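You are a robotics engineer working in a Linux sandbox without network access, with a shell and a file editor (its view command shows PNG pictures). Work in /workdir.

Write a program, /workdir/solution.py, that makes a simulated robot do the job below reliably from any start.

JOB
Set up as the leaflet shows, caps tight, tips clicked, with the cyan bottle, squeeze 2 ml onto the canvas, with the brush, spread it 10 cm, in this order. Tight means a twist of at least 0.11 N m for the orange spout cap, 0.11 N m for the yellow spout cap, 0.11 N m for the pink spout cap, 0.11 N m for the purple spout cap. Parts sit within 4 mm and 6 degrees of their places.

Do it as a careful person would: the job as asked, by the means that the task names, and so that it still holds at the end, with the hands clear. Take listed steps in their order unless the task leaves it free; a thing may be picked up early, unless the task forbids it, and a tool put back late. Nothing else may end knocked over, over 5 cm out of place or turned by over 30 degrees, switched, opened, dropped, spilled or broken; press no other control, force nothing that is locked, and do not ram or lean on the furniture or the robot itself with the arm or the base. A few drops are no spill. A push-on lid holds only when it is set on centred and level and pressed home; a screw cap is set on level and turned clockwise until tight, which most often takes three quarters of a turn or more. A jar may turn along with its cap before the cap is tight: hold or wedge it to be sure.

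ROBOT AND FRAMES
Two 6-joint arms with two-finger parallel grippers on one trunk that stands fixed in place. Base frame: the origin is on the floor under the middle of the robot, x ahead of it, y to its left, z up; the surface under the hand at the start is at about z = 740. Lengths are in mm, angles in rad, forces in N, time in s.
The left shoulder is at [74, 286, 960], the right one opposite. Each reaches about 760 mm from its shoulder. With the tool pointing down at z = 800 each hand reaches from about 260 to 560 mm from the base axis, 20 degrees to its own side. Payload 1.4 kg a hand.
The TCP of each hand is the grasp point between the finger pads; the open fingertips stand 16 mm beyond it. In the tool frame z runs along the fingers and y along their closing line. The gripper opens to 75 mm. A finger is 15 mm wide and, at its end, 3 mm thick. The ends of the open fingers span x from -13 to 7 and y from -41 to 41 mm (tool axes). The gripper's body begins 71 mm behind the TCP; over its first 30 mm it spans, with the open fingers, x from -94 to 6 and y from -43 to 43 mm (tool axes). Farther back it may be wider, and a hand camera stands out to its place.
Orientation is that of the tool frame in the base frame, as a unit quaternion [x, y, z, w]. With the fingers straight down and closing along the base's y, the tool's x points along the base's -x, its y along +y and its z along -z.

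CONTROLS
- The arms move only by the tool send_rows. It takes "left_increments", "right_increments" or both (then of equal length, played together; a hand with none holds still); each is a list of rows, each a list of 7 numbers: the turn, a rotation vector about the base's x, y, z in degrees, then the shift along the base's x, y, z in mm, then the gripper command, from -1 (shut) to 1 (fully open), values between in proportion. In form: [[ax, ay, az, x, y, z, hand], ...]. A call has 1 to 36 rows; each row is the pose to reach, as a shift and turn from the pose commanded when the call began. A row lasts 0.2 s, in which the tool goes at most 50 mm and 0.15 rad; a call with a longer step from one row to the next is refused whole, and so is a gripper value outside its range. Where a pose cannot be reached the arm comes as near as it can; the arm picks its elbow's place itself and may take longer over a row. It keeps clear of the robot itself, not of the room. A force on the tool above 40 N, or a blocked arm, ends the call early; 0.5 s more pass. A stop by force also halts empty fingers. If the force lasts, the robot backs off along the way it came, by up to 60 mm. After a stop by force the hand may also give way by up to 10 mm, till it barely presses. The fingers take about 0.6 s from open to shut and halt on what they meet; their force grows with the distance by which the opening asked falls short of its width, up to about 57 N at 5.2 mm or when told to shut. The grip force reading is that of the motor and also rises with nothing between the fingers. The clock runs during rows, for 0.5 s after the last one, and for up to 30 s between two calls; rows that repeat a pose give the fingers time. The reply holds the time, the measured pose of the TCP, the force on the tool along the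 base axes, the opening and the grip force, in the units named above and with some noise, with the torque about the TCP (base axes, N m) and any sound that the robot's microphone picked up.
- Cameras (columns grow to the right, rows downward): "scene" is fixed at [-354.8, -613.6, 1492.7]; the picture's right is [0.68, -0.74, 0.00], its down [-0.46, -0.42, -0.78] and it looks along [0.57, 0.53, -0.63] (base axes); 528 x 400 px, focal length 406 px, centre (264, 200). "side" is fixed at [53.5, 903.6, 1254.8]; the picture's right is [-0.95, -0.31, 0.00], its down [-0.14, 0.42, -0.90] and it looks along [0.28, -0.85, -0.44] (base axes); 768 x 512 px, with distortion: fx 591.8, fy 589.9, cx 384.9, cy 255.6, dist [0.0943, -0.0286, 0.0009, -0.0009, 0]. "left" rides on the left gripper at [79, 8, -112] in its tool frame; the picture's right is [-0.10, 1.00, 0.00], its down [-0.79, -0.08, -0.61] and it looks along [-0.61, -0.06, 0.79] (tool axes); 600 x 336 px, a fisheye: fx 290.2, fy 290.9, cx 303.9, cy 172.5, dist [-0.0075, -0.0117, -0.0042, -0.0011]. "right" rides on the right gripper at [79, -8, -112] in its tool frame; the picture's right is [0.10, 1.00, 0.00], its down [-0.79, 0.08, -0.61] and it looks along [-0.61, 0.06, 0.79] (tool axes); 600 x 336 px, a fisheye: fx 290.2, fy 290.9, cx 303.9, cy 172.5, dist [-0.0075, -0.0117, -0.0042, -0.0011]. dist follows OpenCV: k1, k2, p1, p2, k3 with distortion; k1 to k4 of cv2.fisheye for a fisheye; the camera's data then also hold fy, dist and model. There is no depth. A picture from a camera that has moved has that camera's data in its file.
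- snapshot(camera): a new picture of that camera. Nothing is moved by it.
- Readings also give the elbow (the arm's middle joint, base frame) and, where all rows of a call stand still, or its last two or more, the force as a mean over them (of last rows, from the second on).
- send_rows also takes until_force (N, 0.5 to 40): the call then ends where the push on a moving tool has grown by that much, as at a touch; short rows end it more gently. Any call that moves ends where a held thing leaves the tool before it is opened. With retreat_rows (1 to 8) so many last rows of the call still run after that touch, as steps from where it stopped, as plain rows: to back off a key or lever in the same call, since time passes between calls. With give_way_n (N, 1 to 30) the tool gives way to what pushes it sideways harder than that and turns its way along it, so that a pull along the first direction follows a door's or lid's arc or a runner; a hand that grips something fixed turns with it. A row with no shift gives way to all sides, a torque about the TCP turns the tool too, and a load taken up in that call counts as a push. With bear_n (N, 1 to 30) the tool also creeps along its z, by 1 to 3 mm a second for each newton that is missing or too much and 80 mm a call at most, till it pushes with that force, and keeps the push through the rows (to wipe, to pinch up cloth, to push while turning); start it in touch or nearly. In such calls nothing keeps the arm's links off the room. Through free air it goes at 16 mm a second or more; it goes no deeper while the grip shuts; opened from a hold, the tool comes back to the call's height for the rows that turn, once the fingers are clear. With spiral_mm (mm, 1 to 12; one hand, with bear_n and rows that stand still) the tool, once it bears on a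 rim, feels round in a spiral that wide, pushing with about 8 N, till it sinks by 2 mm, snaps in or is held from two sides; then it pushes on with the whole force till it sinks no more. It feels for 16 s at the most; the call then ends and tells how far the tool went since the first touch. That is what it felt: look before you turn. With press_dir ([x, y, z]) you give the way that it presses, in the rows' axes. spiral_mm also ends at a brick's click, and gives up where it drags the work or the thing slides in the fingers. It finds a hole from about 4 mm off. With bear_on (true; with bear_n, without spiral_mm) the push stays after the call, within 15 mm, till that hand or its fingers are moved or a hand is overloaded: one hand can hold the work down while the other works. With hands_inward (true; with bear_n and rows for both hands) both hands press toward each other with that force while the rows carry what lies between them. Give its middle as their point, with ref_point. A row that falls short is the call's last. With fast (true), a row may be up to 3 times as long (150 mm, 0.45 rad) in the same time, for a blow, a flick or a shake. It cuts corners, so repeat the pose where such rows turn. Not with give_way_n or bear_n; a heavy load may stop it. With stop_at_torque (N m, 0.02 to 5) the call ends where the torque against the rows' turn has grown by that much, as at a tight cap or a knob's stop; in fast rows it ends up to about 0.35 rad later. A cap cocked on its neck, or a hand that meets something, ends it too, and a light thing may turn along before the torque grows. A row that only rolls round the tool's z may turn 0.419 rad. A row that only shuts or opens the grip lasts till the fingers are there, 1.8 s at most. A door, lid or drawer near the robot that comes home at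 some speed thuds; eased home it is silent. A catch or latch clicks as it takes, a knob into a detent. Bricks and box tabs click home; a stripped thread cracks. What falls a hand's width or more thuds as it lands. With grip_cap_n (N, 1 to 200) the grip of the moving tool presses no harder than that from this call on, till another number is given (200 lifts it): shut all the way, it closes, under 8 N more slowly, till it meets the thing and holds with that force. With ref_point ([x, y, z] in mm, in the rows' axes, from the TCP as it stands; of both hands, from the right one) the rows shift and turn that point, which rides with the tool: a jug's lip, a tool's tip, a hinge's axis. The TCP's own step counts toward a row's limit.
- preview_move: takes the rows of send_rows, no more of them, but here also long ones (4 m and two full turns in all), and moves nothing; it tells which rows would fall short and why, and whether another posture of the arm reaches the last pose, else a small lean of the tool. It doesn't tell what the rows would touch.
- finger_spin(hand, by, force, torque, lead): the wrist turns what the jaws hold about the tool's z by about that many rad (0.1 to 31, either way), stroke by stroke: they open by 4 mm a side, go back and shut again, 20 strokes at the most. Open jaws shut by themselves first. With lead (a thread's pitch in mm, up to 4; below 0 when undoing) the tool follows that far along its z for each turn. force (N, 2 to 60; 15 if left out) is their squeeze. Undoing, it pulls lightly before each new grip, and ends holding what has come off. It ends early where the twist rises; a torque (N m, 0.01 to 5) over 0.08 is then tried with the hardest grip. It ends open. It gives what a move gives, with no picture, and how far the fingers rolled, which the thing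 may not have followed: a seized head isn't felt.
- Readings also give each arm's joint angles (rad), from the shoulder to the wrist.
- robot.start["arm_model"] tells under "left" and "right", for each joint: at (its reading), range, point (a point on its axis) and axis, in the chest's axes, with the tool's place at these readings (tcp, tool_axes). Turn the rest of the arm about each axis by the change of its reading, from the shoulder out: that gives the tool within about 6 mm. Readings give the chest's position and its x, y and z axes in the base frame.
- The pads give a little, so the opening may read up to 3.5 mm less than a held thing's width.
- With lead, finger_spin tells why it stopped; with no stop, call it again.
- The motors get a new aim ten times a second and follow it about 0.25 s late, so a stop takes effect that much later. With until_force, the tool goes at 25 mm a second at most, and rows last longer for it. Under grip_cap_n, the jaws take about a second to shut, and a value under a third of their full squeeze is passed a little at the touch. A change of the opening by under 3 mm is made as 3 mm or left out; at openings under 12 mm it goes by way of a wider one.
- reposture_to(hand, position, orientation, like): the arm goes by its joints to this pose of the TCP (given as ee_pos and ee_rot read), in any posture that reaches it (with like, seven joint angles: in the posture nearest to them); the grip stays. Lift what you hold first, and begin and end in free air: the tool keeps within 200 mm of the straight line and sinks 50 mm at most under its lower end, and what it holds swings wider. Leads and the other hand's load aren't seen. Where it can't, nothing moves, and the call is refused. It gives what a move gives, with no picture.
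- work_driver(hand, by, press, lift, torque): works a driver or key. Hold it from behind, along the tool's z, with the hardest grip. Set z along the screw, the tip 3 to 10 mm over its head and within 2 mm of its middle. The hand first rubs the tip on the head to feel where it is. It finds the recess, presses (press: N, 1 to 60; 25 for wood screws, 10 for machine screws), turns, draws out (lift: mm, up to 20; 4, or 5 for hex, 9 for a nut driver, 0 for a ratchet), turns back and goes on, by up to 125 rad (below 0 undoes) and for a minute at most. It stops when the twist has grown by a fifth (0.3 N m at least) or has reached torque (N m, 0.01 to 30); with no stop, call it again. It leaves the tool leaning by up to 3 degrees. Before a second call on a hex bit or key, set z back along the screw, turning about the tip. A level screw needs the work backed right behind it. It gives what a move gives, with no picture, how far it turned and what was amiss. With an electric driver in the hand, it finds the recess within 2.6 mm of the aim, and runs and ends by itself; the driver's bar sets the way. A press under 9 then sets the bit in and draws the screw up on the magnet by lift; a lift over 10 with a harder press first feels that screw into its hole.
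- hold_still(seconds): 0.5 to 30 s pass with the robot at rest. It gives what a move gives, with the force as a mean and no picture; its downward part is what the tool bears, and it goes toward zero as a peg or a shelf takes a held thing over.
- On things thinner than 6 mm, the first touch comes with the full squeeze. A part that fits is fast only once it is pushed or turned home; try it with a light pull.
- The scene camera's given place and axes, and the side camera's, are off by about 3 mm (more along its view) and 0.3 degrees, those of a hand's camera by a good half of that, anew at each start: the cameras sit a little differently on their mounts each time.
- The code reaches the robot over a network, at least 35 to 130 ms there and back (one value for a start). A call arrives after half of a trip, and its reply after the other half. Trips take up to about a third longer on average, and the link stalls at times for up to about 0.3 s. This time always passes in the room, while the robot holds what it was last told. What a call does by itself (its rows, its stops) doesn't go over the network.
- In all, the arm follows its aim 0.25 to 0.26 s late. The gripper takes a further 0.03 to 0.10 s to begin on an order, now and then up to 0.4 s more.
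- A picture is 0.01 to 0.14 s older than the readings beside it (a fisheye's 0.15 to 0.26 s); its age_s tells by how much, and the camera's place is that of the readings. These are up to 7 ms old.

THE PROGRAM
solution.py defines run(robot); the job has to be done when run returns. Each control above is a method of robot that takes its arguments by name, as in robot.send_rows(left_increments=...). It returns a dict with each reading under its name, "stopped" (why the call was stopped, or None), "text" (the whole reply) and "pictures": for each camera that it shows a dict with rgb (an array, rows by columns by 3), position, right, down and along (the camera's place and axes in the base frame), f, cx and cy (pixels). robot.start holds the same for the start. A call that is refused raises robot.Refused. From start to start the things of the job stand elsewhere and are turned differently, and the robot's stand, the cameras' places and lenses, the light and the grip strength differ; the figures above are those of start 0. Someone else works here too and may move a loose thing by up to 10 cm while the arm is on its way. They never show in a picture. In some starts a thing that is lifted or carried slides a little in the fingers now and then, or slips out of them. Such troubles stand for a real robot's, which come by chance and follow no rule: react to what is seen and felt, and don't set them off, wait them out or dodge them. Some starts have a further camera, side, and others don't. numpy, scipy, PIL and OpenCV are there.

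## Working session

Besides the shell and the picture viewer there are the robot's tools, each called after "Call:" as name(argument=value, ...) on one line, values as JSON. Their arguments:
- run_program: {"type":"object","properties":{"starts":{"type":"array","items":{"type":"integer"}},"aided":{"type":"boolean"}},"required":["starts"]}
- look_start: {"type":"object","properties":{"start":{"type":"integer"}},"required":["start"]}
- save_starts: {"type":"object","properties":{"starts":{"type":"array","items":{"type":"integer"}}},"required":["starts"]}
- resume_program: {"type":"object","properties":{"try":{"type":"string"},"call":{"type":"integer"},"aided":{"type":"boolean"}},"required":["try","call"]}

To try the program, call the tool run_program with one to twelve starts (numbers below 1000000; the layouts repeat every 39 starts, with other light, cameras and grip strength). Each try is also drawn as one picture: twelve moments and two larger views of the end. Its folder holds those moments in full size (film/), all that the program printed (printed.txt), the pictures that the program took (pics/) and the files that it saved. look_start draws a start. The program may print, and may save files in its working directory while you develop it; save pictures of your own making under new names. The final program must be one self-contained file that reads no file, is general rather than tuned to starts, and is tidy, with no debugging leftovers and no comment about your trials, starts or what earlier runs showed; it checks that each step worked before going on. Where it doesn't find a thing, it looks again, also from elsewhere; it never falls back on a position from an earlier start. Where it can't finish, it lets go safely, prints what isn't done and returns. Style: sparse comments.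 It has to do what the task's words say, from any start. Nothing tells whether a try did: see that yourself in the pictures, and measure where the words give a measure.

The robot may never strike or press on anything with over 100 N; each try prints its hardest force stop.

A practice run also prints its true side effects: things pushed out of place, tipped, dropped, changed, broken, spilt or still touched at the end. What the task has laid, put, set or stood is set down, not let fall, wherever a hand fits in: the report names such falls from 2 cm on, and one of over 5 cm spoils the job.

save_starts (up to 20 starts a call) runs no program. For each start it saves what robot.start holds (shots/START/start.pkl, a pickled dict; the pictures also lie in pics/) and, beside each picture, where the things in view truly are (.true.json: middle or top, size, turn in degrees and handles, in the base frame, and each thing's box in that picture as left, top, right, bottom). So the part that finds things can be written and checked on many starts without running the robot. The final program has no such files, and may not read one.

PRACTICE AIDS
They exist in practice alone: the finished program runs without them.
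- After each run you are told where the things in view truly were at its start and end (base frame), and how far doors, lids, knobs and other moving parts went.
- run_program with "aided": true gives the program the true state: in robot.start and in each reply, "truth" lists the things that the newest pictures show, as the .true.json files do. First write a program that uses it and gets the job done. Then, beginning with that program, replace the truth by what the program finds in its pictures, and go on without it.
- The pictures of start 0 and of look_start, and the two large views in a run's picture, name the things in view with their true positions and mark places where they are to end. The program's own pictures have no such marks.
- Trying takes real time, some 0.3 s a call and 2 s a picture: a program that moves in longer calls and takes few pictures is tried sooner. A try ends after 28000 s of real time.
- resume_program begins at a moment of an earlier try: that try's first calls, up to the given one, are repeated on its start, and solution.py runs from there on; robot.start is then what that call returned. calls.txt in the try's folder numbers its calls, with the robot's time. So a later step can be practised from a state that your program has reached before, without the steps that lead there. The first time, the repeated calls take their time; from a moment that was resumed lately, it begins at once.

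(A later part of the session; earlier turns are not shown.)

```bash
cd /workdir/w; ls -la . src; wc -l src/*; cat src/a_base.py src/b_view.py
```

```text
.:
total 401120
drwxr-xr-x 4 agent agent      4096 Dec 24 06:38 .
drwxr-xr-x 7 agent agent      4096 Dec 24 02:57 ..
-rw-r--r-- 1 agent agent    715060 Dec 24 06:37 a.png
-rw-r--r-- 1 agent agent    483812 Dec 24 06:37 b.png
-rw-r--r-- 1 agent agent      8297 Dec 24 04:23 ba.py
-rw-r--r-- 1 agent agent       600 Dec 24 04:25 ba_P.npy
-rw-r--r-- 1 agent agent       449 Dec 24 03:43 build.py
-rw-r--r-- 1 agent agent   1080609 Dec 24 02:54 c.png
-rw-r--r-- 1 agent agent       700 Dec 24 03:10 colors.py
-rw-r--r-- 1 agent agent       395 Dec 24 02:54 crop.py
-rw-r--r-- 1 agent agent   1024639 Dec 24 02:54 d.png
-rw-r--r-- 1 agent agent      6409 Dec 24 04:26 dev.py
-rw-r--r-- 1 agent agent      4957 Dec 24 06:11 devhooks.py
-rw-r--r-- 1 agent agent      1418 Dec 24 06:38 dump.py
-rw-r--r-- 1 agent agent   1054593 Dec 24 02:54 e.png
-rw-r--r-- 1 agent agent     13647 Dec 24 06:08 e1.py
-rw-r--r-- 1 agent agent      3847 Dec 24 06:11 e2.py
-rw-r--r-- 1 agent agent       324 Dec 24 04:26 ed.py
-rw-r--r-- 1 agent agent      2479 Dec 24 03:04 errfit.py
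-rw-r--r-- 1 agent agent       614 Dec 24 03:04 errs.py
-rw-r--r-- 1 agent agent       892 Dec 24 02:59 exp1.py
-rw-r--r-- 1 agent agent      1291 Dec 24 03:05 exp2.py
-rw-r--r-- 1 agent agent      1994 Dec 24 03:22 exp3.py
-rw-r--r-- 1 agent agent 200998516 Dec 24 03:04 fit1.pkl
-rw-r--r-- 1 agent agent     94510 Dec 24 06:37 full.py
-rw-r--r-- 1 agent agent      1628 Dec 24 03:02 geo.py
-rw-r--r-- 1 agent agent        71 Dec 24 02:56 kin.py
-rw-r--r-- 1 agent agent     52258 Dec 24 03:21 lag.pkl
-rw-r--r-- 1 agent agent      3387 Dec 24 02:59 lib0.py
-rw-r--r-- 1 agent agent      2500 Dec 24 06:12 mock.py
-rw-r--r-- 1 agent agent       753 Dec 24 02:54 mont.py
drwxr-xr-x 2 agent agent      4096 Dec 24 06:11 src
drwxr-xr-x 2 agent agent      4096 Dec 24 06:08 src_old1
-rw-r--r-- 1 agent agent  62985938 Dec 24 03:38 startviews.pkl
-rw-r--r-- 1 agent agent       157 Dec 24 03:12 t1.py
-rw-r--r-- 1 agent agent      1265 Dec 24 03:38 t10.py
-rw-r--r-- 1 agent agent       982 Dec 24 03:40 t11.py
-rw-r--r-- 1 agent agent      1396 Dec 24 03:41 t12.py
-rw-r--r-- 1 agent agent       211 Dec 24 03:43 t13.py
-rw-r--r-- 1 agent agent       827 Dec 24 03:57 t14.py
-rw-r--r-- 1 agent agent       791 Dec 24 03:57 t15.py
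-rw-r--r-- 1 agent agent       877 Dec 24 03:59 t16.py
-rw-r--r-- 1 agent agent      1912 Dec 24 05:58 t17.py
-rw-r--r-- 1 agent agent      1642 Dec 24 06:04 t18.py
-rw-r--r-- 1 agent agent       798 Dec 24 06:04 t19.py
-rw-r--r-- 1 agent agent       222 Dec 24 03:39 t2.py
-rw-r--r-- 1 agent agent       486 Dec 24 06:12 t20.py
-rw-r--r-- 1 agent agent       547 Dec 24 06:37 t21.py
-rw-r--r-- 1 agent agent      1316 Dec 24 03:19 t3.py
-rw-r--r-- 1 agent agent      1300 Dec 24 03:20 t4.py
-rw-r--r-- 1 agent agent      1741 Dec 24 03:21 t5.py
-rw-r--r-- 1 agent agent       983 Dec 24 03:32 t6.py
-rw-r--r-- 1 agent agent       485 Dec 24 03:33 t7.py
-rw-r--r-- 1 agent agent       570 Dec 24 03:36 t8.py
-rw-r--r-- 1 agent agent       523 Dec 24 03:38 t9.py
-rw-r--r-- 1 agent agent      6895 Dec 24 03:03 trayfit.py
-rw-r--r-- 1 agent agent       672 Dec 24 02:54 truth.py
-rw-r--r-- 1 agent agent 141958476 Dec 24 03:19 v005.pkl
-rw-r--r-- 1 agent agent       145 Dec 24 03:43 x1.py
-rw-r--r-- 1 agent agent       409 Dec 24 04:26 x2.py
-rw-r--r-- 1 agent agent      1146 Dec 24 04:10 x3.py
-rw-r--r-- 1 agent agent      1478 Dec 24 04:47 x4.py
-rw-r--r-- 1 agent agent      1779 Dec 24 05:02 x5.py
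-rw-r--r-- 1 agent agent      1657 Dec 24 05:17 x6.py
-rw-r--r-- 1 agent agent      2349 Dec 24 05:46 x7.py
-rw-r--r-- 1 agent agent       584 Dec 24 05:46 xc.py
-rw-r--r-- 1 agent agent       440 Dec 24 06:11 y1.py

src:
total 112
drwxr-xr-x 2 agent agent  4096 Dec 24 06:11 .
drwxr-xr-x 4 agent agent  4096 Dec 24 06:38 ..
-rw-r--r-- 1 agent agent 10770 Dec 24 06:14 a_base.py
-rw-r--r-- 1 agent agent 13620 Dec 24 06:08 b_view.py
-rw-r--r-- 1 agent agent 15367 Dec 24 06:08 c_things.py
-rw-r--r-- 1 agent agent  8241 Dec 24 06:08 d_arm.py
-rw-r--r-- 1 agent agent 19499 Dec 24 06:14 e_world.py
-rw-r--r-- 1 agent agent 12464 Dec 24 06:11 f_hands.py
-rw-r--r-- 1 agent agent  9592 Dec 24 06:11 g_job.py
  250 src/a_base.py
  253 src/b_view.py
  273 src/c_things.py
  154 src/d_arm.py
  354 src/e_world.py
  252 src/f_hands.py
  175 src/g_job.py
 1711 total
"""Sets up the pour kit as its leaflet shows, squeezes cyan paint onto the canvas and brushes it out.

Lengths are in mm and angles in rad; poses are 4 x 4 matrices in the robot's base frame.
"""
import cv2
import numpy as np
from scipy import ndimage
from scipy.linalg import block_diag
from scipy.spatial import ConvexHull
from scipy.spatial.distance import cdist
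from scipy.spatial.transform import Rotation

cv2.setNumThreads(1)
DEG = np.pi / 180

# The kit. Places on the tray are given from the middle of its four frames, x toward the rack.
TABLE = 740.0
MAT = TABLE + 13.7
RACK_TOP = MAT + 23.6
FRAMES = [(42.0, -105.0), (42.0, 105.0), (-42.0, -105.0), (-42.0, 105.0)]
HOLES = [(129.8, y) for y in (136.0, 68.0, 0.0, -68.0, -136.0)]
COLOURS = ["orange", "yellow", "pink", "purple"]


class Failed(Exception):
    """A step did not work; the message says how."""


# ---------------------------------------------------------------- geometry

def shift(x, y=0.0, z=0.0):
    x, y, z = np.broadcast_arrays(x, y, z)
    pose = np.tile(np.eye(4), x.shape + (1, 1))
    pose[..., 0, 3], pose[..., 1, 3], pose[..., 2, 3] = x, y, z
    return pose


def turn(axis, angle):
    i, j = {"x": (1, 2), "y": (2, 0), "z": (0, 1)}[axis]
    pose = np.tile(np.eye(4), np.shape(angle) + (1, 1))
    pose[..., i, i] = pose[..., j, j] = np.cos(angle)
    pose[..., j, i], pose[..., i, j] = np.sin(angle), -np.sin(angle)
    return pose


def rigid(position, rotation):
    pose = shift(*np.moveaxis(np.asarray(position, float) + 0 * rotation[..., 0], -1, 0))
    pose[..., :3, :3] = rotation
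    return pose


def inverse(pose):
    back = np.swapaxes(pose[..., :3, :3], -1, -2)
    return rigid(-(back @ pose[..., :3, 3:])[..., 0], back)


def apply(pose, points):
    return np.atleast_2d(points) @ np.swapaxes(pose[..., :3, :3], -1, -2) + pose[..., None, :3, 3]


def nudged(pose, step):
    """Shifts a pose by step[:3] and turns it about its own origin by step[3:], both in the outer axes."""
    step = np.asarray(step, float)
    spin = Rotation.from_rotvec(step[..., 3:].reshape(-1, 3)).as_matrix().reshape(step.shape[:-1] + (3, 3))
    return rigid(pose[..., :3, 3] + step[..., :3], spin @ pose[..., :3, :3])


def difference(a, b):
    """The step that takes pose b to pose a."""
    spin = a[..., :3, :3] @ np.swapaxes(b[..., :3, :3], -1, -2)
    vector = Rotation.from_matrix(spin.reshape(-1, 3, 3)).as_rotvec().reshape(spin.shape[:-1])
    return np.concatenate([a[..., :3, 3] - b[..., :3, 3], vector], -1)


def lever(offset):
    """Takes a step of a body at one point to its step at another, that far off."""
    matrix = np.eye(6)
    matrix[:3, 3:] = np.cross(offset, np.eye(3))
    return matrix


def swung(pose, pivot, spin):
    """Turns a pose about a point by a rotation vector."""
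    centre = shift(*np.moveaxis(np.asarray(pivot, float), -1, 0))
    return nudged(centre, np.concatenate([0 * spin, spin], -1)) @ inverse(centre) @ pose


def norm(vector):
    return np.linalg.norm(vector, axis=-1)


def wrap(angle, period=2 * np.pi):
    return (angle + period / 2) % period - period / 2


def heading(pose):
    return np.arctan2(pose[..., 1, 0], pose[..., 0, 0])


def lean(pose):
    return np.arccos(np.clip(pose[..., 2, 2], -1, 1))


def spread(shifts, turns):
    """A covariance for a pose step."""
    return np.diag(np.r_[np.broadcast_to(shifts, 3), np.broadcast_to(turns, 3) * DEG] ** 2)


def grid(*axes):
    return np.stack([a.ravel() for a in np.meshgrid(*axes, indexing="ij")], -1).astype(float)


def hand_pose(position, azimuth, tilt):
    """The fingers close level and point toward the azimuth, tilted up from straight down."""
    position = np.moveaxis(np.asarray(position, float), -1, 0)
    return shift(*position) @ turn("z", azimuth) @ turn("y", np.pi - np.asarray(tilt))


# ---------------------------------------------------------------- the arms' geometry and its errors

JOINT_LOW = np.array([-1.4, -1.45, 0.5, -1.5, -1.48, -2.02])
JOINT_HIGH = np.array([1.4, 1.98, 2.98, 1.5, 1.48, 2.02])
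FLANGE = turn("y", np.pi / 2) @ shift(44.0, 0.0, 166.3)
UPPER_ARM, FOREARM, FOREARM_BEND = 264.0, np.hypot(245.0, 60.0), np.arctan2(60.0, 245.0)
FEET = {"left": shift(60.0, 300.0, 960.0), "right": shift(60.0, -300.0, 960.0)}
MOUNTS = {"left": rigid((78.8, 7.8, -111.9), Rotation.from_quat((-0.21724, -0.23975, 0.70098, 0.63558)).as_matrix()),
          "right": rigid((78.8, -7.8, -113.6), Rotation.from_quat((-0.23938, -0.21736, 0.6357, 0.70095)).as_matrix())}


def links(q):
    """Frames of shoulder, elbow, wrist pitch, wrist yaw and tool, from the arm's foot."""
    shoulder = turn("z", q[..., 0]) @ shift(20.0)
    elbow = shoulder @ turn("y", q[..., 1]) @ shift(0.0, 0.0, UPPER_ARM)
    pitch = elbow @ turn("y", q[..., 2] - np.pi / 2) @ shift(245.0, 0.0, 60.0)
    yaw = pitch @ turn("y", q[..., 3]) @ shift(74.0)
    return shoulder, elbow, pitch, yaw, yaw @ turn("z", q[..., 4]) @ turn("x", q[..., 5]) @ FLANGE


def solve_joints(pose):
    """Joint angles for a tool pose given from the arm's foot; an arm that is too short comes out stretched."""
    wrist = pose @ inverse(FLANGE)
    x, y, z = np.moveaxis(wrist[..., :3, 3], -1, 0)
    azimuth = np.arctan2(y, x)
    m = turn("z", -azimuth) @ wrist
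    pitch = np.arctan2(-m[..., 2, 0], m[..., 0, 0])
    out, up = np.hypot(x, y) - 20.0 - 74.0 * np.cos(pitch), z + 74.0 * np.sin(pitch)
    bend = np.arccos(np.clip((out ** 2 + up ** 2 - UPPER_ARM ** 2 - FOREARM ** 2) / (2 * UPPER_ARM * FOREARM), -1, 1))
    shoulder = np.arctan2(out, up) - np.arctan2(FOREARM * np.sin(bend), UPPER_ARM + FOREARM * np.cos(bend))
    elbow = bend + FOREARM_BEND
    return np.stack([azimuth, shoulder, elbow, wrap(pitch + np.pi / 2 - shoulder - elbow),
                     np.arcsin(np.clip(m[..., 1, 0], -1, 1)), np.arctan2(-m[..., 1, 2], m[..., 1, 1])], -1)


def joint_room(q):
    """How far the joints are from their stops; a nearly straight elbow counts by the tilt of the hand it allows."""
    stretch = (511.6 - 516.0 * np.cos((q[..., 2] - FOREARM_BEND) / 2)) / 240
    return np.minimum(np.minimum(q - JOINT_LOW, JOINT_HIGH - q).min(-1), stretch)


def gravity_load(q):
    """Rough torque of the arm's own weight on each joint, in N m."""
    shoulder, elbow, pitch, yaw, tool = links(q)
    at = [frame[..., :3, 3] for frame in (shoulder, elbow, pitch, yaw)]
    hand = (tool @ shift(-39.0, 0.0, -86.0))[..., :3, 3]
    masses = [(1.4, (at[0] + at[1]) / 2), (1.0, (at[1] + at[2]) / 2), (0.9, at[3]), (0.7, hand)]
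    axes = [shoulder[..., :3, 1]] * 3 + [yaw[..., :3, 2], tool[..., :3, 2]]
    load = [np.zeros(q.shape[:-1])]
    for k, axis in enumerate(axes):
        j = min(k, 3)
        moment = sum(mass * (place - at[j]) for mass, place in masses[j:])
        load.append(9.81e-3 * (moment[..., 0] * axis[..., 1] - moment[..., 1] * axis[..., 0]))
    return np.stack(load, -1)


class Calibration:
    """A Kalman filter for where the hands and the tray truly are, fed by pictures of the tray.

    Each arm has its joints' offsets, sag under load and play, a shift of its foot and a step of its camera.
    The tray's place and heading come last.
    """
    GUESS = np.r_[np.zeros(6), np.array([0, 0.05, 0.05, 0.3, 0.2, 0.1, 0.09, 0, 0, 0, 0, 0.05]) * DEG, np.zeros(9)]
    DOUBT = np.r_[np.array([1.5, 1.5, 2, 2.5, 2, 3, 0.001, 0.05, 0.08, 0.2, 0.2, 0.2]) * DEG, np.full(6, 0.04 * DEG),
                  np.full(3, 8.0), np.full(3, 1.2), np.full(3, 0.15 * DEG)]
    JITTER = np.array([0.07, 0.05, 0.06, 0.1, 0.1, 0.12]) * DEG
    SCALE = np.r_[DOUBT, DOUBT, 70.0, 90.0, 3 * DEG]

    def __init__(self):
        self.x = np.r_[self.GUESS, self.GUESS, 450.0, 50.0, 0.0]
        self.covariance = np.diag(self.SCALE ** 2)

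    def part(self, side, x=None):
        x = self.x if x is None else x
        return x[..., :27] if side == "left" else x[..., 27:54]

    def tray(self, x=None):
        x = self.x if x is None else x
        return shift(x[..., -3], x[..., -2]) @ turn("z", x[..., -1])

    def mount(self, side, x=None):
        return nudged(MOUNTS[side], self.part(side, x)[..., 21:])

    def foot(self, side, x=None):
        return shift(*np.moveaxis(self.part(side, x)[..., 18:21], -1, 0)) @ FEET[side]

    def joint_error(self, side, q, drift, x=None):
        part = self.part(side, x)
        return part[..., :6] + part[..., 6:12] * gravity_load(q) - part[..., 12:18] * drift

    def tool(self, side, q, drift=0.0, trim=0.0, x=None):
        return self.foot(side, x) @ links(q + self.joint_error(side, q, drift, x) + trim)[-1]

    def motors(self, side, pose, drift=0.0, trim=0.0):
        true = solve_joints(inverse(self.foot(side)) @ pose)
        return true - self.joint_error(side, true - self.part(side)[:6], drift) - trim

    def camera(self, side, q, drift, x):
        """The camera's pose against the tray at x, its derivatives by the state, and its jitter."""
        x = x + np.vstack([np.zeros(len(x)), np.diag(self.SCALE * 1e-4)])
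        poses = self.tray() @ inverse(self.tray(x)) @ self.tool(side, q, drift, x=x) @ self.mount(side, x)
        slope = (difference(poses[1:], poses[0]) / (self.SCALE[:, None] * 1e-4)).T
        joints = self.part(side, slope)[:, :6]
        return poses[0], slope, joints @ np.diag(self.JITTER ** 2) @ joints.T + spread(0.3, 0.04)

    def expect(self, side, q, drift):
        pose, slope, jitter = self.camera(side, q, drift, self.x)
        return pose, slope @ self.covariance @ slope.T + jitter

    def loosen_tray(self, slide, twist):
        self.covariance[-3:, -3:] += np.diag([slide, slide, twist * DEG]) ** 2

    def learn(self, side, q, drift, pose, information, pull):
        """Takes in a sighting: a cost with gradient `pull` and curvature `information` at a camera pose.

        Gives the camera's pose against the updated tray.
        """
        x = self.x
        for _ in range(3):
            expected, slope, jitter = self.camera(side, q, drift, x)
            soften = np.linalg.inv(np.eye(6) + information @ (slope @ self.covariance @ slope.T + jitter))
            gain = self.covariance @ slope.T @ soften
            x = self.x - gain @ (information @ (difference(expected, pose) + slope @ (self.x - x)) + pull)
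        covariance = self.covariance - gain @ information @ slope @ self.covariance
        pose = self.tray(x) @ inverse(self.tray()) @ pose
        self.x, self.covariance = x, (covariance + covariance.T) / 2
        return pose

    def trim(self, side, q, drift, pose):
        """The joints' passing error that explains a measured camera pose."""
        expected, slope, jitter = self.camera(side, q, drift, self.x)
        return self.JITTER ** 2 * (self.part(side, slope)[:, :6].T @ np.linalg.solve(jitter, difference(pose, expected)))


# ---------------------------------------------------------------- pictures

# Hue, its tolerance, and the least vividness.
PAINTS = {"orange": (21, 12, 0.43), "yellow": (49, 12, 0.43), "pink": (331, 22, 0.21), "purple": (268, 20, 0.28),
          "sky": (213, 9, 0.29), "teal": (213, 19, 0.17), "marble": (300, 0, 0)}
PROBES = np.vstack([np.zeros(6), np.diag([0.01] * 3 + [1e-4] * 3)])


def finger_hulls(gap):
    """Convex pieces of the fingers and of their rail, in the tool frame."""
    tip = [(5.5, 0, 16.5), (5.5, 3, 16.5), (-6, 0, 14), (-6, 3, 14)]
    knee = [(5.5, 0, -11), (5.5, 7.5, -11), (-26, 0, -11), (-26, 5, -11)]
    root = [(5.5, 0, -69), (5.5, 26, -48), (5.5, 26, -69), (-48, 0, -46), (-60, 0, -69), (-60, 26, -69)]
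    pieces = [(np.array(piece, float) + (0, gap / 2, 0)) * (1, side, 1)
              for piece in (tip + knee, knee + root) for side in (1, -1)]
    return pieces + [grid((-40, 6), (-44, 44), (-59, -100))]


class View:
    """One picture with its lens, its pose and a mask of the pixels that show the room."""

    def __init__(self, picture, pose=None, doubt=None):
        self.rgb = np.asarray(picture["rgb"])[..., :3]
        self.focal = np.array([picture["f"], picture.get("fy") or picture["f"]], float)
        self.centre = np.array([picture["cx"], picture["cy"]], float)
        self.fisheye = picture.get("model") == "fisheye"
        self.dist = np.zeros(5) if picture.get("dist") is None else np.asarray(picture["dist"], float)
        self.pose = self.stated_pose(picture) if pose is None else pose
        self.doubt = spread(4.0, 0.4) if doubt is None else doubt
        self.clear = np.ones(self.rgb.shape[:2], np.uint8)
        if self.fisheye:
            self.clear = cv2.circle(self.clear * 0, tuple(map(int, self.centre)), int(1.03 * self.focal[0]), 1, -1)
        self.white = np.percentile(self.rgb[self.clear > 0], 75, axis=0).astype(np.float32) + 1
        self.cache = {}

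    @staticmethod
    def stated_pose(picture):
        axes = np.array([picture["right"], picture["down"], picture["along"]], float).T
        return rigid(picture["position"], Rotation.from_matrix(axes).as_matrix())

    @property
    def eye(self):
        return self.pose[:3, 3]

    def project(self, points, pose=None):
        x, y, z = np.moveaxis(apply(inverse(self.pose if pose is None else pose), points), -1, 0)
        k = self.dist
        if self.fisheye:
            radius = np.hypot(x, y) + 1e-9
            angle = np.arctan2(radius, z)
            a2 = np.minimum(angle, 1.2) ** 2
            scale = angle * (1 + a2 * (k[0] + a2 * (k[1] + a2 * (k[2] + a2 * k[3])))) / radius
            u, v = x * scale, y * scale
        else:
            u, v = x / np.maximum(z, 1.0), y / np.maximum(z, 1.0)
            r2 = np.minimum(u * u + v * v, 1.5)
            scale = 1 + r2 * (k[0] + r2 * (k[1] + r2 * k[4]))
            u, v = (u * scale + 2 * k[2] * u * v + k[3] * (r2 + 2 * u * u),
                    v * scale + 2 * k[3] * u * v + k[2] * (r2 + 2 * v * v))
        return np.stack([u, v], -1) * self.focal + self.centre

    def on_level(self, pixels, z):
        """Where the pixels' rays meet the level z."""
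        flat = (np.asarray(pixels, float) - self.centre) / self.focal
        seen = norm(flat)[..., None] + 1e-9
        true, k = seen, self.dist
        for _ in range(6):
            t2 = np.minimum(true, 1.2) ** 2
            true = seen / (1 + t2 * (k[0] + t2 * (k[1] + t2 * (k[2] + t2 * k[3] if self.fisheye else k[4]))))
        angle = true if self.fisheye else np.arctan(true)
        rays = np.concatenate([flat / seen * np.sin(angle), np.cos(angle)], -1) @ self.pose[:3, :3].T
        reach = (z - self.eye[2]) / np.minimum(rays[..., 2:], -1e-3)
        return self.eye + rays * reach

    @staticmethod
    def sample(image, pixels, smooth=True):
        flat = np.clip(pixels, -9e3, 9e3).astype(np.float32).reshape(-1, pixels.shape[-2], 2)
        values = cv2.remap(image, flat[..., 0], flat[..., 1], cv2.INTER_LINEAR if smooth else cv2.INTER_NEAREST)
        return values.reshape(pixels.shape[:-1] + image.shape[2:])

    def sees(self, points):
        return self.sample(self.clear, self.project(points), False) > 0

    def silhouette(self, hulls, grow=0, pose=None):
        mask = np.zeros_like(self.clear)
        for hull in hulls:
            pixels = np.clip(self.project(hull, pose), -2e3, 2e3)
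            cv2.fillConvexPoly(mask, cv2.convexHull(np.round(pixels * 8).astype(np.int32)), 1, shift=3)
        return cv2.dilate(mask, np.ones((2 * grow + 1,) * 2, np.uint8)) if grow else mask

    def balance(self, points):
        """Takes the white balance from points on the bare table; tells whether enough of them were in view."""
        colours = self.sample(self.rgb, self.project(points), False)[self.sees(points)].astype(float)
        colours = colours[(colours.min(1) > 60) & (np.ptp(colours, axis=1) < 0.4 * colours.max(1)) & (colours[:, 0] > 0.95 * colours[:, 2])]
        if len(colours) < 40:
            return False
        unclipped = colours[colours.max(1) < 248]
        logs = np.log(unclipped if len(unclipped) > 15 else colours)
        self.white = (np.exp(np.median(logs - logs[:, 1:2], 0)) * np.median(colours[:, 1])).astype(np.float32)
        self.cache = {}
        return True

    def layer(self, name):
        """Derived images: 'colour' (the table is 1), 'light', 'blue', 'hue', 'vivid', or where a paint shows."""
        if name not in self.cache:
            if name == "colour":
                value = cv2.GaussianBlur(self.rgb.astype(np.float32), (0, 0), 0.6) / self.white
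            elif name == "light":
                value = self.layer("colour").mean(2)
            elif name == "blue":
                colour = self.layer("colour") + 0.06
                value = np.log(colour[..., 2] / colour[..., 0])
            elif name == "hue":
                value = cv2.cvtColor(self.layer("colour"), cv2.COLOR_RGB2HSV)[..., 0]
            elif name == "vivid":
                colour = self.layer("colour")
                value = np.ptp(colour, axis=2) / (colour.max(2) + 0.08)
            elif name == "marble":
                value = cv2.GaussianBlur(self.tint(name), (0, 0), 1.0) / (self.layer("light") + 0.3)
                value = cv2.morphologyEx(np.clip((value - 0.01) / 0.025, 0, 1), cv2.MORPH_CLOSE, np.ones((7, 7), np.uint8))
            elif name == "hollow":
                light = self.layer("light") + 0.05
                shade = np.log(cv2.morphologyEx(light, cv2.MORPH_CLOSE, np.ones((81, 81), np.uint8)) / light)
                value = np.clip(shade / 0.7, 0, 1) * np.clip((0.2 - self.layer("vivid")) / 0.08, 0, 1)
            else:
                hue, width, vivid = PAINTS[name]
                near = np.clip((width - np.abs(wrap(self.layer("hue") - hue, 360))) / 6 + 0.5, 0, 1)
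                value = near * np.clip((self.layer("vivid") - vivid) / 0.12 + 0.5, 0, 1)
            self.cache[name] = value.astype(np.float32)
        return self.cache[name]

    def tint(self, paint):
        """A linear measure of a paint, whose edges stay in place under blur."""
        if paint == "hollow":
            return -0.5 * self.layer("light")
        weights = np.cos((PAINTS[paint][0] - np.array([0, 120, 240])) * DEG) / 1.5
        return self.layer("colour") @ weights.astype(np.float32)

    def profiles(self, image, pixels, normals, reach):
        """Samples across edges at every half pixel; also tells which samples are clear."""
        steps = np.arange(-reach, reach + 0.1, 0.5)
        line = pixels[:, None] + steps[:, None] * normals[:, None]
        return steps, self.sample(image, line), self.sample(self.clear, line, False) > 0


def peaks(score, steps):
    """The place and height of each row's maximum, and whether it is a true peak."""
    rows = np.arange(len(score))
    best = score[:, 1:-1].argmax(1) + 1
    a, b, c = score[rows, best - 1], score[rows, best], score[rows, best + 1]
    place = steps[best] + np.clip(0.25 * (a - c) / np.minimum(a - 2 * b + c, -1e-9), -0.5, 0.5)
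    return place, b, (b >= a) & (b >= c)


def robust(residual, scale):
    return 1 / (1 + (residual / scale) ** 2)


# ---------------------------------------------------------------- the tray as a landmark

def tray_lines():
    """Points on the tray's lines, the way across each line, and its kind: frame, mat's edge, hole, rack's back."""
    rows = []
    for x, y in FRAMES:
        for side, along in grid((1, -1), np.linspace(-16, 16, 5)):
            rows += [(x + side * 25.2, y + along, MAT + 2.6, 1, 0, 0), (x + along, y + side * 25.2, MAT + 2.6, 0, 1, 0)]
    rows += [(-77.25, y, MAT, 1, 0, 1) for y in np.linspace(-150, 150, 24)]
    rows += [(x, side * 165.7, MAT, 0, -side, 1) for x, side in grid(np.linspace(-65, 70, 12), (1, -1))]
    for x, y in HOLES:
        for angle in np.arange(20) * np.pi / 10:
            c, s = np.cos(angle), np.sin(angle)
            rows.append((x + 23.1 * c, y + 23.1 * s, RACK_TOP, c, s, 2))
    rows += [(167.3, y, RACK_TOP, 1, 0, 3) for y in np.linspace(-160, 160, 24)]
    rows += [(x, side * 175.55, RACK_TOP, 0, side, 3) for x, side in grid(np.linspace(103, 158, 6), (1, -1))]
    rows = np.array(rows)
    return rows[:, :3], np.c_[rows[:, 3:5], np.zeros(len(rows))], rows[:, 5].astype(int)


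TRAY_POINTS, TRAY_ACROSS, TRAY_KINDS = tray_lines()
BARE_TABLE = np.vstack([grid(np.arange(-150, 280, 15), np.arange(-600, -200, 15), [TABLE]),
                        grid(np.arange(-170, 0, 15), np.arange(190, 480, 15), [TABLE]),
                        grid(np.arange(-180, -100, 15), np.arange(-200, 190, 15), [TABLE])])


def tray_match(view, tray, cameras, hidden):
    """How much the picture looks like the tray from each of the camera poses."""
    if "tray" not in view.cache:
        light, blue = view.layer("light"), view.layer("blue")
        dark = cv2.morphologyEx(light, cv2.MORPH_CLOSE, np.ones((25, 25), np.uint8)) - light
        view.cache["tray"] = [cv2.GaussianBlur(image * view.clear * (1 - hidden), (0, 0), 1.5)
                              for image in (dark, np.clip(blue, -0.3, 0.25))]
    dark, blue = view.cache["tray"]
    terms = [(dark, TRAY_POINTS[TRAY_KINDS == 0][::3], 3.0), (dark, np.c_[HOLES, np.full(5, RACK_TOP)], 0.7),
             (blue, grid(np.linspace(-68, 68, 5), np.linspace(-155, 155, 9), [MAT]), 1.5),
             (blue, grid((101, 160), np.linspace(-165, 165, 14), [RACK_TOP]), -1.0)]
    return sum(weight * view.sample(image, view.project(apply(tray, points), cameras)).mean(-1)
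               for image, points, weight in terms)


def search(score, covariance, count=800, rounds=8):
    """Cross-entropy search for the step with the best score."""
    rng = np.random.default_rng(0)
    mean, scale = np.zeros(len(covariance)), covariance * 2.0
    precision = np.linalg.inv(covariance)
    for _ in range(rounds):
        steps = rng.multivariate_normal(mean, scale, count)
        value = score(steps) - 0.004 * ((steps @ precision) * steps).sum(1)
        best = steps[np.argsort(-value)[:count // 8]]
        mean, scale = best.mean(0), 0.3 * scale + 0.7 * np.cov(best.T)
    return mean


def tray_edges(view, pose, tray, reach, hidden):
    points, across = apply(tray, TRAY_POINTS), TRAY_ACROSS @ tray[:3, :3].T
    pixels = view.project(points, pose)
    along = view.project(points + np.cross(across, (0, 0, 1)), pose) - pixels
    normals = along[:, ::-1] * (1, -1) / (norm(along)[:, None] + 1e-9)
    width = (normals * (view.project(points + across, pose) - pixels)).sum(1)
    normals *= np.sign(width)[:, None]
    steps, light, clear = view.profiles(view.layer("light"), pixels, normals, reach + 3)
    blue = view.profiles(view.layer("blue"), pixels, normals, reach + 3)[1]
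    ridge = np.clip(6 * np.abs(width), 3.0, 8.0).mean()
    kinds = TRAY_KINDS[:, None]
    score = np.select([kinds == 0, kinds == 2], [ndimage.gaussian_filter1d(light, ridge, order=2) * ridge ** 2,
                                                 ndimage.gaussian_filter1d(light, 1.5, order=1) * 2],
                      ndimage.gaussian_filter1d(blue, 1.5, order=1) * 2)
    offset, height, good = peaks(score[:, 5:-5], steps[5:-5])
    offset -= np.array([0.0, 0.31, -0.22, -0.22])[TRAY_KINDS]
    visible = clear.all(1) & (np.abs(width) > 0.15)
    if hidden is not None:
        visible &= view.sample(hidden, pixels, False) == 0
    good &= visible & (height > 0.025)
    return points[good], (pixels + offset[:, None] * normals)[good], normals[good], visible.sum()


def fit_camera(view, tray, start=None, hidden=None, reaches=(5, 3, 2)):
    """Refines a view's pose on the tray's lines. Gives pose, information, pull and the share of lines that fit."""
    pose = view.pose if start is None else start
    precision = np.linalg.inv(view.doubt)
    for reach in reaches:
        points, pixels, normals, visible = tray_edges(view, pose, tray, reach, hidden)
        if visible < 30:
            return None
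        for _ in range(3):
            residuals = ((view.project(points, nudged(pose, PROBES)) - pixels) * normals).sum(-1)
            residual, slope = residuals[0], (residuals[1:] - residuals[0]).T / PROBES.sum(0)
            weight = robust(residual, 0.22 * reach) / 0.7 ** 2
            information, pull = slope.T @ (slope * weight[:, None]), slope.T @ (weight * residual)
            step = -np.linalg.solve(information + precision, pull + precision @ difference(pose, view.pose))
            pose, pull = nudged(pose, step), pull + information @ step
    return pose, information, pull, (np.abs(residual) < 0.6).sum() / visible
```

```bash
cd /workdir/w; cat src/c_things.py
```

```text
# ---------------------------------------------------------------- things

class Piece:
    """A convex body. Its paint names the layer that shows its outline; an inlay is a mark on another piece."""

    def __init__(self, points, paint=None, inlay=False):
        self.points, self.paint, self.inlay = np.asarray(points, float), paint, inlay
        self.planes = np.unique(ConvexHull(self.points).equations.round(5), axis=0)


def drum(low, low_radius, high, high_radius, paint=None, inlay=False):
    angle = np.arange(24) * np.pi / 12
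    rings = [np.c_[r * np.cos(angle), r * np.sin(angle), np.full(24, z)] for z, r in ((low, low_radius), (high, high_radius))]
    return Piece(np.vstack(rings), paint, inlay)


def block(xs, ys, zs, paint=None):
    return Piece(grid(*(np.linspace(a, b, 2 + int(abs(b - a) // 40)) for a, b in (xs, ys)), zs), paint)


def oval_bar(sections, paint):
    angle = np.arange(12) * np.pi / 6
    return Piece(np.vstack([np.c_[np.full(12, x), wide * np.cos(angle), 7.5 + thick * np.sin(angle)]
                            for x, wide, thick in sections]), paint)


def pieces_of(kind, paint):
    """A thing's origin is under its middle; that of the brush is under its neck, with x toward the bristles."""
    if kind == "riser":
        body = Piece(np.vstack([grid((-h, h), (-h, h), [z]) for h, z in ((21.75, 5.7), (17.1, 55), (17.05, 59.2), (16, 60))]), paint)
        foot = np.vstack([grid((h - 9.4, h), (h - 9.4, h), [z]) for h, z in ((22.3, 0.9), (21.75, 5.7))])
        return [body] + [Piece(foot * (x, y, 1), paint) for x, y in grid((1, -1), (1, -1))]
    if kind == "bottle":
        return [drum(2.1, 21.9, 81.2, 21.9, paint), drum(81.2, 21.9, 90.8, 14.4, paint), drum(90.8, 14.4, 94.4, 14.2, paint),
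                drum(94.4, 11.8, 110, 11.8), drum(109.5, 9.3, 110, 9.3, paint, True)]
    if kind == "cap":
        return [drum(0.2, 16, 15.3, 16, paint), drum(15.3, 7.6, 29, 6.2, paint), drum(29, 4.5, 40, 2, paint)]
    if kind == "tip":
        return [drum(0.2, 6.2, 15.5, 6.4, paint), drum(15.5, 6.4, 18.5, 4.3, paint)]
    if kind == "cup":
        return [drum(0, 20, 59.5, 25), drum(59.3, 23.5, 59.9, 23.5, paint, True)]
    if kind == "squeeze bottle":
        return [drum(0, 21, 84, 21, paint), drum(84, 21, 110, 19), drum(110, 16, 128, 16), drum(128, 4.5, 158, 2)]
    if kind == "canvas":
        return [block((-63.1, 63.1), (-126.6, 126.6), (-0.5, 17.6), paint)]
    if kind == "brush":
        return [oval_bar([(-88, 4, 3), (-84, 8.5, 5), (-74, 11, 6), (-55, 12.2, 6.5), (-35, 11.2, 6.3), (0, 8.2, 5.5)], paint),
                oval_bar([(0, 8.2, 5.5), (34, 18.5, 6.5)], paint), oval_bar([(34, 20, 7.5), (70, 20, 7.5)], "yellow"),
                block((70, 122), (-19.5, 19.5), (2, 13))]
    if kind == "stand":
        return [block((-50, 50), (-70, 70), (0, 50))]
    return [block((-87, 167), (-175, 175), (TABLE, MAT)), block((95, 167), (-175, 175), (MAT, RACK_TOP))]


class Thing:
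    """A part of the kit. It rides on its carrier (the tray, a hand or another thing), if it has one."""

    def __init__(self, name, kind, paint=None, pieces=None):
        self.name, self.kind, self.paint = name, kind, paint
        self.pieces = pieces or pieces_of(kind, paint)
        self.points = np.vstack([piece.points for piece in self.pieces])
        self.middle = (self.points.min(0) + self.points.max(0)) / 2
        self.radius = norm(self.points - self.middle).max()
        self.carrier, self.local, self.doubt = None, None, None
        self.fold = {"riser": 4, "canvas": 1, "brush": 1}.get(kind, 36)
        self.convincing = 0.3 if kind == "cup" else 0.45
        self.lost = True

    @property
    def pose(self):
        return self.local if self.carrier is None or self.local is None else self.carrier.pose @ self.local

    def put(self, pose, carrier=None):
        self.carrier, self.local = carrier, pose if carrier is None else inverse(carrier.pose) @ pose

    def rides_on(self, other):
        return self.carrier is other or isinstance(self.carrier, Thing) and self.carrier.rides_on(other)

    def hulls(self):
        return [apply(self.pose, piece.points) for piece in self.pieces]

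    def balls(self):
        """Rows of centre and radius that roughly fill the thing."""
        low, high = self.points.min(0), self.points.max(0)
        counts = (high - low) // 44 * 2 + 1 + 2 * (np.arange(3) == 2)
        centres = low + (grid(*map(np.arange, counts)) + 0.5) / counts * (high - low)
        return np.c_[centres, np.maximum(-self.distance(centres, np.eye(4)), 0) + 6]

    def distance(self, points, pose=None):
        """How far points lie outside the thing; too little near its corners, and only rough when far."""
        local = apply(inverse(self.pose if pose is None else pose), points)
        distance = norm(local - np.clip(local, self.points.min(0), self.points.max(0)))
        near = distance < 60
        inside = np.min([(local[near] @ piece.planes[:, :3].T + piece.planes[:, 3]).max(-1) for piece in self.pieces], 0)
        distance[near] = np.where(distance[near] > 0, np.maximum(inside, distance[near]), inside)
        return distance


def pierces(piece, eye, targets, grow, beyond):
    """Whether the rays from the eye to the targets (and on past them, with `beyond`) pass through a piece."""
    height = piece.planes[:, :3] @ eye + piece.planes[:, 3] - grow
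    rate = (targets - eye) @ piece.planes[:, :3].T + 1e-12
    enter = np.where(rate < 0, -height / rate, 0.0).max(1)
    return (enter < np.where(rate > 0, -height / rate, np.inf).min(1)) & ((enter < 1) | beyond)


def outline(view, thing, pose, others=(), spacing=2.5):
    """Visible stretches of a thing's painted outline: (paint, points, outward normals, depth of paint) for each."""
    eye = apply(inverse(pose), view.eye)[0]
    distance = norm(thing.middle - eye)
    ahead = (thing.middle - eye) / distance
    across = np.linalg.svd(ahead[None])[2][1:]
    pixel = distance / view.focal[0]
    near = []
    for other in others:
        there = inverse(other.pose) @ pose
        offset = apply(inverse(there), other.middle)[0] - eye
        if other is not thing and norm(np.cross(offset, ahead)) < other.radius + thing.radius * max(offset @ ahead / distance, 1):
            near += [(piece, there, piece.paint) for piece in other.pieces if not piece.inlay]
    stretches = []
    for piece in thing.pieces:
        depth = (piece.points - eye) @ ahead
        if piece.paint is None or depth.min() < 10 or piece.inlay and eye[2] - piece.points[0, 2] < 0.3 * distance:
            continue
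        flat = ((piece.points - eye) @ across.T / depth[:, None] * distance).astype(np.float32)
        order = cv2.convexHull(flat, returnPoints=False)[:, 0]
        corners, loop = piece.points[np.r_[order, order[0]]], flat[np.r_[order, order[0]]]
        length = np.r_[0, np.cumsum(norm(np.diff(loop, axis=0)))]
        count = int(np.clip(length[-1] / pixel / spacing, 10, 80))
        at = (np.arange(count) + 0.5) / count * length[-1]
        points = np.stack([np.interp(at, length, c) for c in corners.T], 1)
        normals = np.cross(np.diff(corners, axis=0)[np.searchsorted(length, at) - 1], points - eye)
        normals *= np.sign((normals * (points - piece.points.mean(0))).sum(1))[:, None] / (norm(normals)[:, None] + 1e-9)
        outside = points + normals * pixel * 1.5
        shown = view.sees(apply(pose, outside)) & view.sees(apply(pose, points - normals * pixel * 1.5))
        for other in thing.pieces:
            if other is not piece and not other.inlay and not piece.inlay:
                shown &= ~pierces(other, eye, outside, 0.0, True)
        for other, there, paint in near:
            shown &= ~pierces(other, apply(there, eye)[0], apply(there, points + (eye - points) * 4 / distance),
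                              0.5 * pixel, paint == piece.paint)
        if shown.any():
            width = 2 * cv2.contourArea(loop) / length[-1]
            stretches.append((piece.paint, points[shown], normals[shown], np.clip(0.35 * width, 1.5 * pixel, 12 * pixel)))
    return stretches


def contrast(view, stretches, poses):
    """The summed step of paint across an outline at each pose, and the number of its points."""
    total, count = np.zeros(poses.shape[:-2]), 0
    for paint, points, normals, depth in stretches:
        pairs = view.project(apply(poses, np.vstack([points - normals * depth, points + normals * depth * 0.8])))
        inner, outer = np.split(view.sample(view.layer(paint), pairs), 2, -1)
        total, count = total + (inner - outer).sum(-1), count + len(points)
    return total, count


def likeness(thing, pose, views, others):
    """How well the pictures show a thing at a pose (up to 1), and on how many outline points that rests."""
    scores = np.array([contrast(view, outline(view, thing, pose, others), pose) for view in views], float)
    return scores[:, 0].sum() / max(scores[:, 1].sum(), 1), scores[:, 1].sum()


def thing_edges(view, thing, pose, others, reach):
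    found = []
    for paint, points, normals, _ in outline(view, thing, pose, others):
        pixels = view.project(apply(pose, points))
        outward = view.project(apply(pose, points + normals)) - pixels
        outward /= norm(outward)[:, None] + 1e-9
        steps, share, clear = view.profiles(view.layer(paint), pixels, outward, reach + 2.5)
        if reach > 2.5 and paint != "hollow":
            offset, height, good = peaks(-ndimage.gaussian_filter1d(share, 2.0, order=1)[:, 4:-4], steps[4:-4])
            good &= height > 0.06
        else:
            tint = view.profiles(view.tint(paint), pixels, outward, reach + 2.5)[1]
            offset, height, good = peaks(-ndimage.gaussian_filter1d(tint, 1.5, order=1)[:, 4:-4], steps[4:-4])
            good &= (share[:, :6].max(1) - share[:, -4:].min(1) > (0.1 if paint == "hollow" else 0.45))
        good &= clear[np.arange(len(good)), np.searchsorted(steps, offset + 1.5)]
        found.append(np.c_[points, pixels + (offset[:, None] + 0.35) * outward, outward][good])
    return np.vstack(found + [np.zeros((0, 7))])


def adjust(things, guesses, doubt, views, others, reaches=(6, 3, 2)):
    """Fits things and cameras together to the outlines in the views.

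    The doubt covers the steps of the things, then those of the cameras. Gives all these poses and their covariance.
    """
    guesses = np.array([*guesses, *(view.pose for view in views)])
    steps, poses, covariance = np.zeros(len(doubt)), guesses, doubt
    for reach in reaches:
        sightings = [(i, j, view, thing_edges(view, thing, view.pose @ inverse(poses[j]) @ poses[i], others, reach))
                     for i, thing in enumerate(things) for j, view in enumerate(views, len(things))]
        for _ in range(3):
            curvature, pull = np.zeros_like(doubt), np.zeros_like(steps)
            for i, j, view, edges in sightings:
                if len(edges) < 6:
                    continue
                pixels = view.project(apply(nudged(poses[i], PROBES), edges[:, :3]), poses[j])
                residuals = ((pixels - edges[:, 3:5]) * edges[:, 5:]).sum(-1)
                slope = np.zeros((len(edges), len(poses), 6))
                slope[:, i] = (residuals[1:] - residuals[0]).T / PROBES.sum(0)
                slope[:, j] = -slope[:, i] @ lever(poses[i, :3, 3] - poses[j, :3, 3])
                slope = slope.reshape(len(edges), -1)
                # Blur and shading grow and shift a whole outline by a part of a pixel.
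                common = np.c_[np.full(len(edges), 0.35), 0.2 * edges[:, 5:]]
                noise = np.diag(0.7 ** 2 / robust(residuals[0], 0.35 * reach)) + common @ common.T
                weighted = np.linalg.solve(noise, slope).T
                curvature, pull = curvature + weighted @ slope, pull + weighted @ residuals[0]
            covariance = np.linalg.solve(np.eye(len(doubt)) + doubt @ curvature, doubt)
            steps = covariance @ (curvature @ steps - pull)
            poses = nudged(guesses, steps.reshape(-1, 6))
    return poses, covariance


def fit_thing(thing, guess, doubt, views, others, reaches=(6, 3, 2)):
    """Refines one thing's pose; gives it with its covariance."""
    poses, covariance = adjust([thing], [guess], block_diag(doubt, *(view.doubt for view in views)), views, others, reaches)
    return poses[0], covariance[:6, :6]


def resting(thing, slide):
    """The doubt of a thing that stands on a known level."""
    return spread((slide, slide, 0.3), (0.05, 0.05, 0.01 if thing.fold > 4 else 2 * slide))


HEADINGS = {"riser": np.arange(0, 90, 15), "canvas": np.arange(-30, 31, 6), "brush": np.arange(0, 360, 10)}


def candidates(thing, view, level, others):
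    """Places where a blob of the thing's paint might be the thing, as (place, radius of doubt)."""
    mask = (view.layer(thing.paint) > 0.6) & (view.clear > 0)
    mask &= view.silhouette([hull for other in others if other is not thing
                             and (other.paint == thing.paint or other.kind not in ("riser", "bottle", "cap", "tip"))
                             for hull in other.hulls()], 2) == 0
    mask = cv2.morphologyEx(mask.astype(np.uint8), cv2.MORPH_OPEN, np.ones((2, 2), np.uint8))
    painted = np.vstack([piece.points for piece in thing.pieces if piece.paint == thing.paint])
    _, _, stats, centres = cv2.connectedComponentsWithStats(mask)
    for area, centre in zip(stats[1:, 4], centres[1:]):
        place = view.on_level(centre, level + (painted[:, 2].min() + painted[:, 2].max()) / 2)
        if area >= 10 and norm(place - view.eye) < 900:
            pixels = view.project(painted + (place[0], place[1], level))
            ratio = area / max(cv2.contourArea(cv2.convexHull(pixels.astype(np.float32))), 1.0)
            if 0.2 < ratio < 3.5:
                yield place, 5 + thing.radius * (0.5 if 0.6 < ratio < 1.3 else 0.9)


def find(thing, views, level, others, allowed):
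    """The best sighting of a thing that stands on a level, as (likeness, pose, covariance); None if there is none."""
    best, tried, steps = None, [], grid(*[np.linspace(-1, 1, 15)] * 2)
    for view in views:
        for place, radius in candidates(thing, view, level, others):
            if not allowed(place) or any(norm(place[:2] - old) < 0.5 * thing.radius for old in tried):
                continue
            options = []
            for angle in HEADINGS.get(thing.kind, [0]):
                pose = shift(place[0], place[1], level) @ turn("z", angle * DEG)
                poses = shift(*(steps * radius).T) @ pose
                total, count = contrast(view, outline(view, thing, pose, others, 5.0), poses)
                options.append((total.max() / (count + 3), poses[total.argmax()]))
            score, pose = max(options, key=lambda option: option[0])
            if score < 0.25:
                continue
            pose = fit_thing(thing, pose, resting(thing, 10.0), [view], others, reaches=(8, 4))[0]
            pose, covariance = fit_thing(thing, pose, resting(thing, 10.0), views, others)
            score, count = likeness(thing, pose, views, others)
            if score > 0.3:
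                tried.append(pose[:2, 3])
            score *= count / (count + 5)
            if allowed(pose[:3, 3]) and (best is None or score > best[0]):
                best = score, pose, covariance
    return best
```

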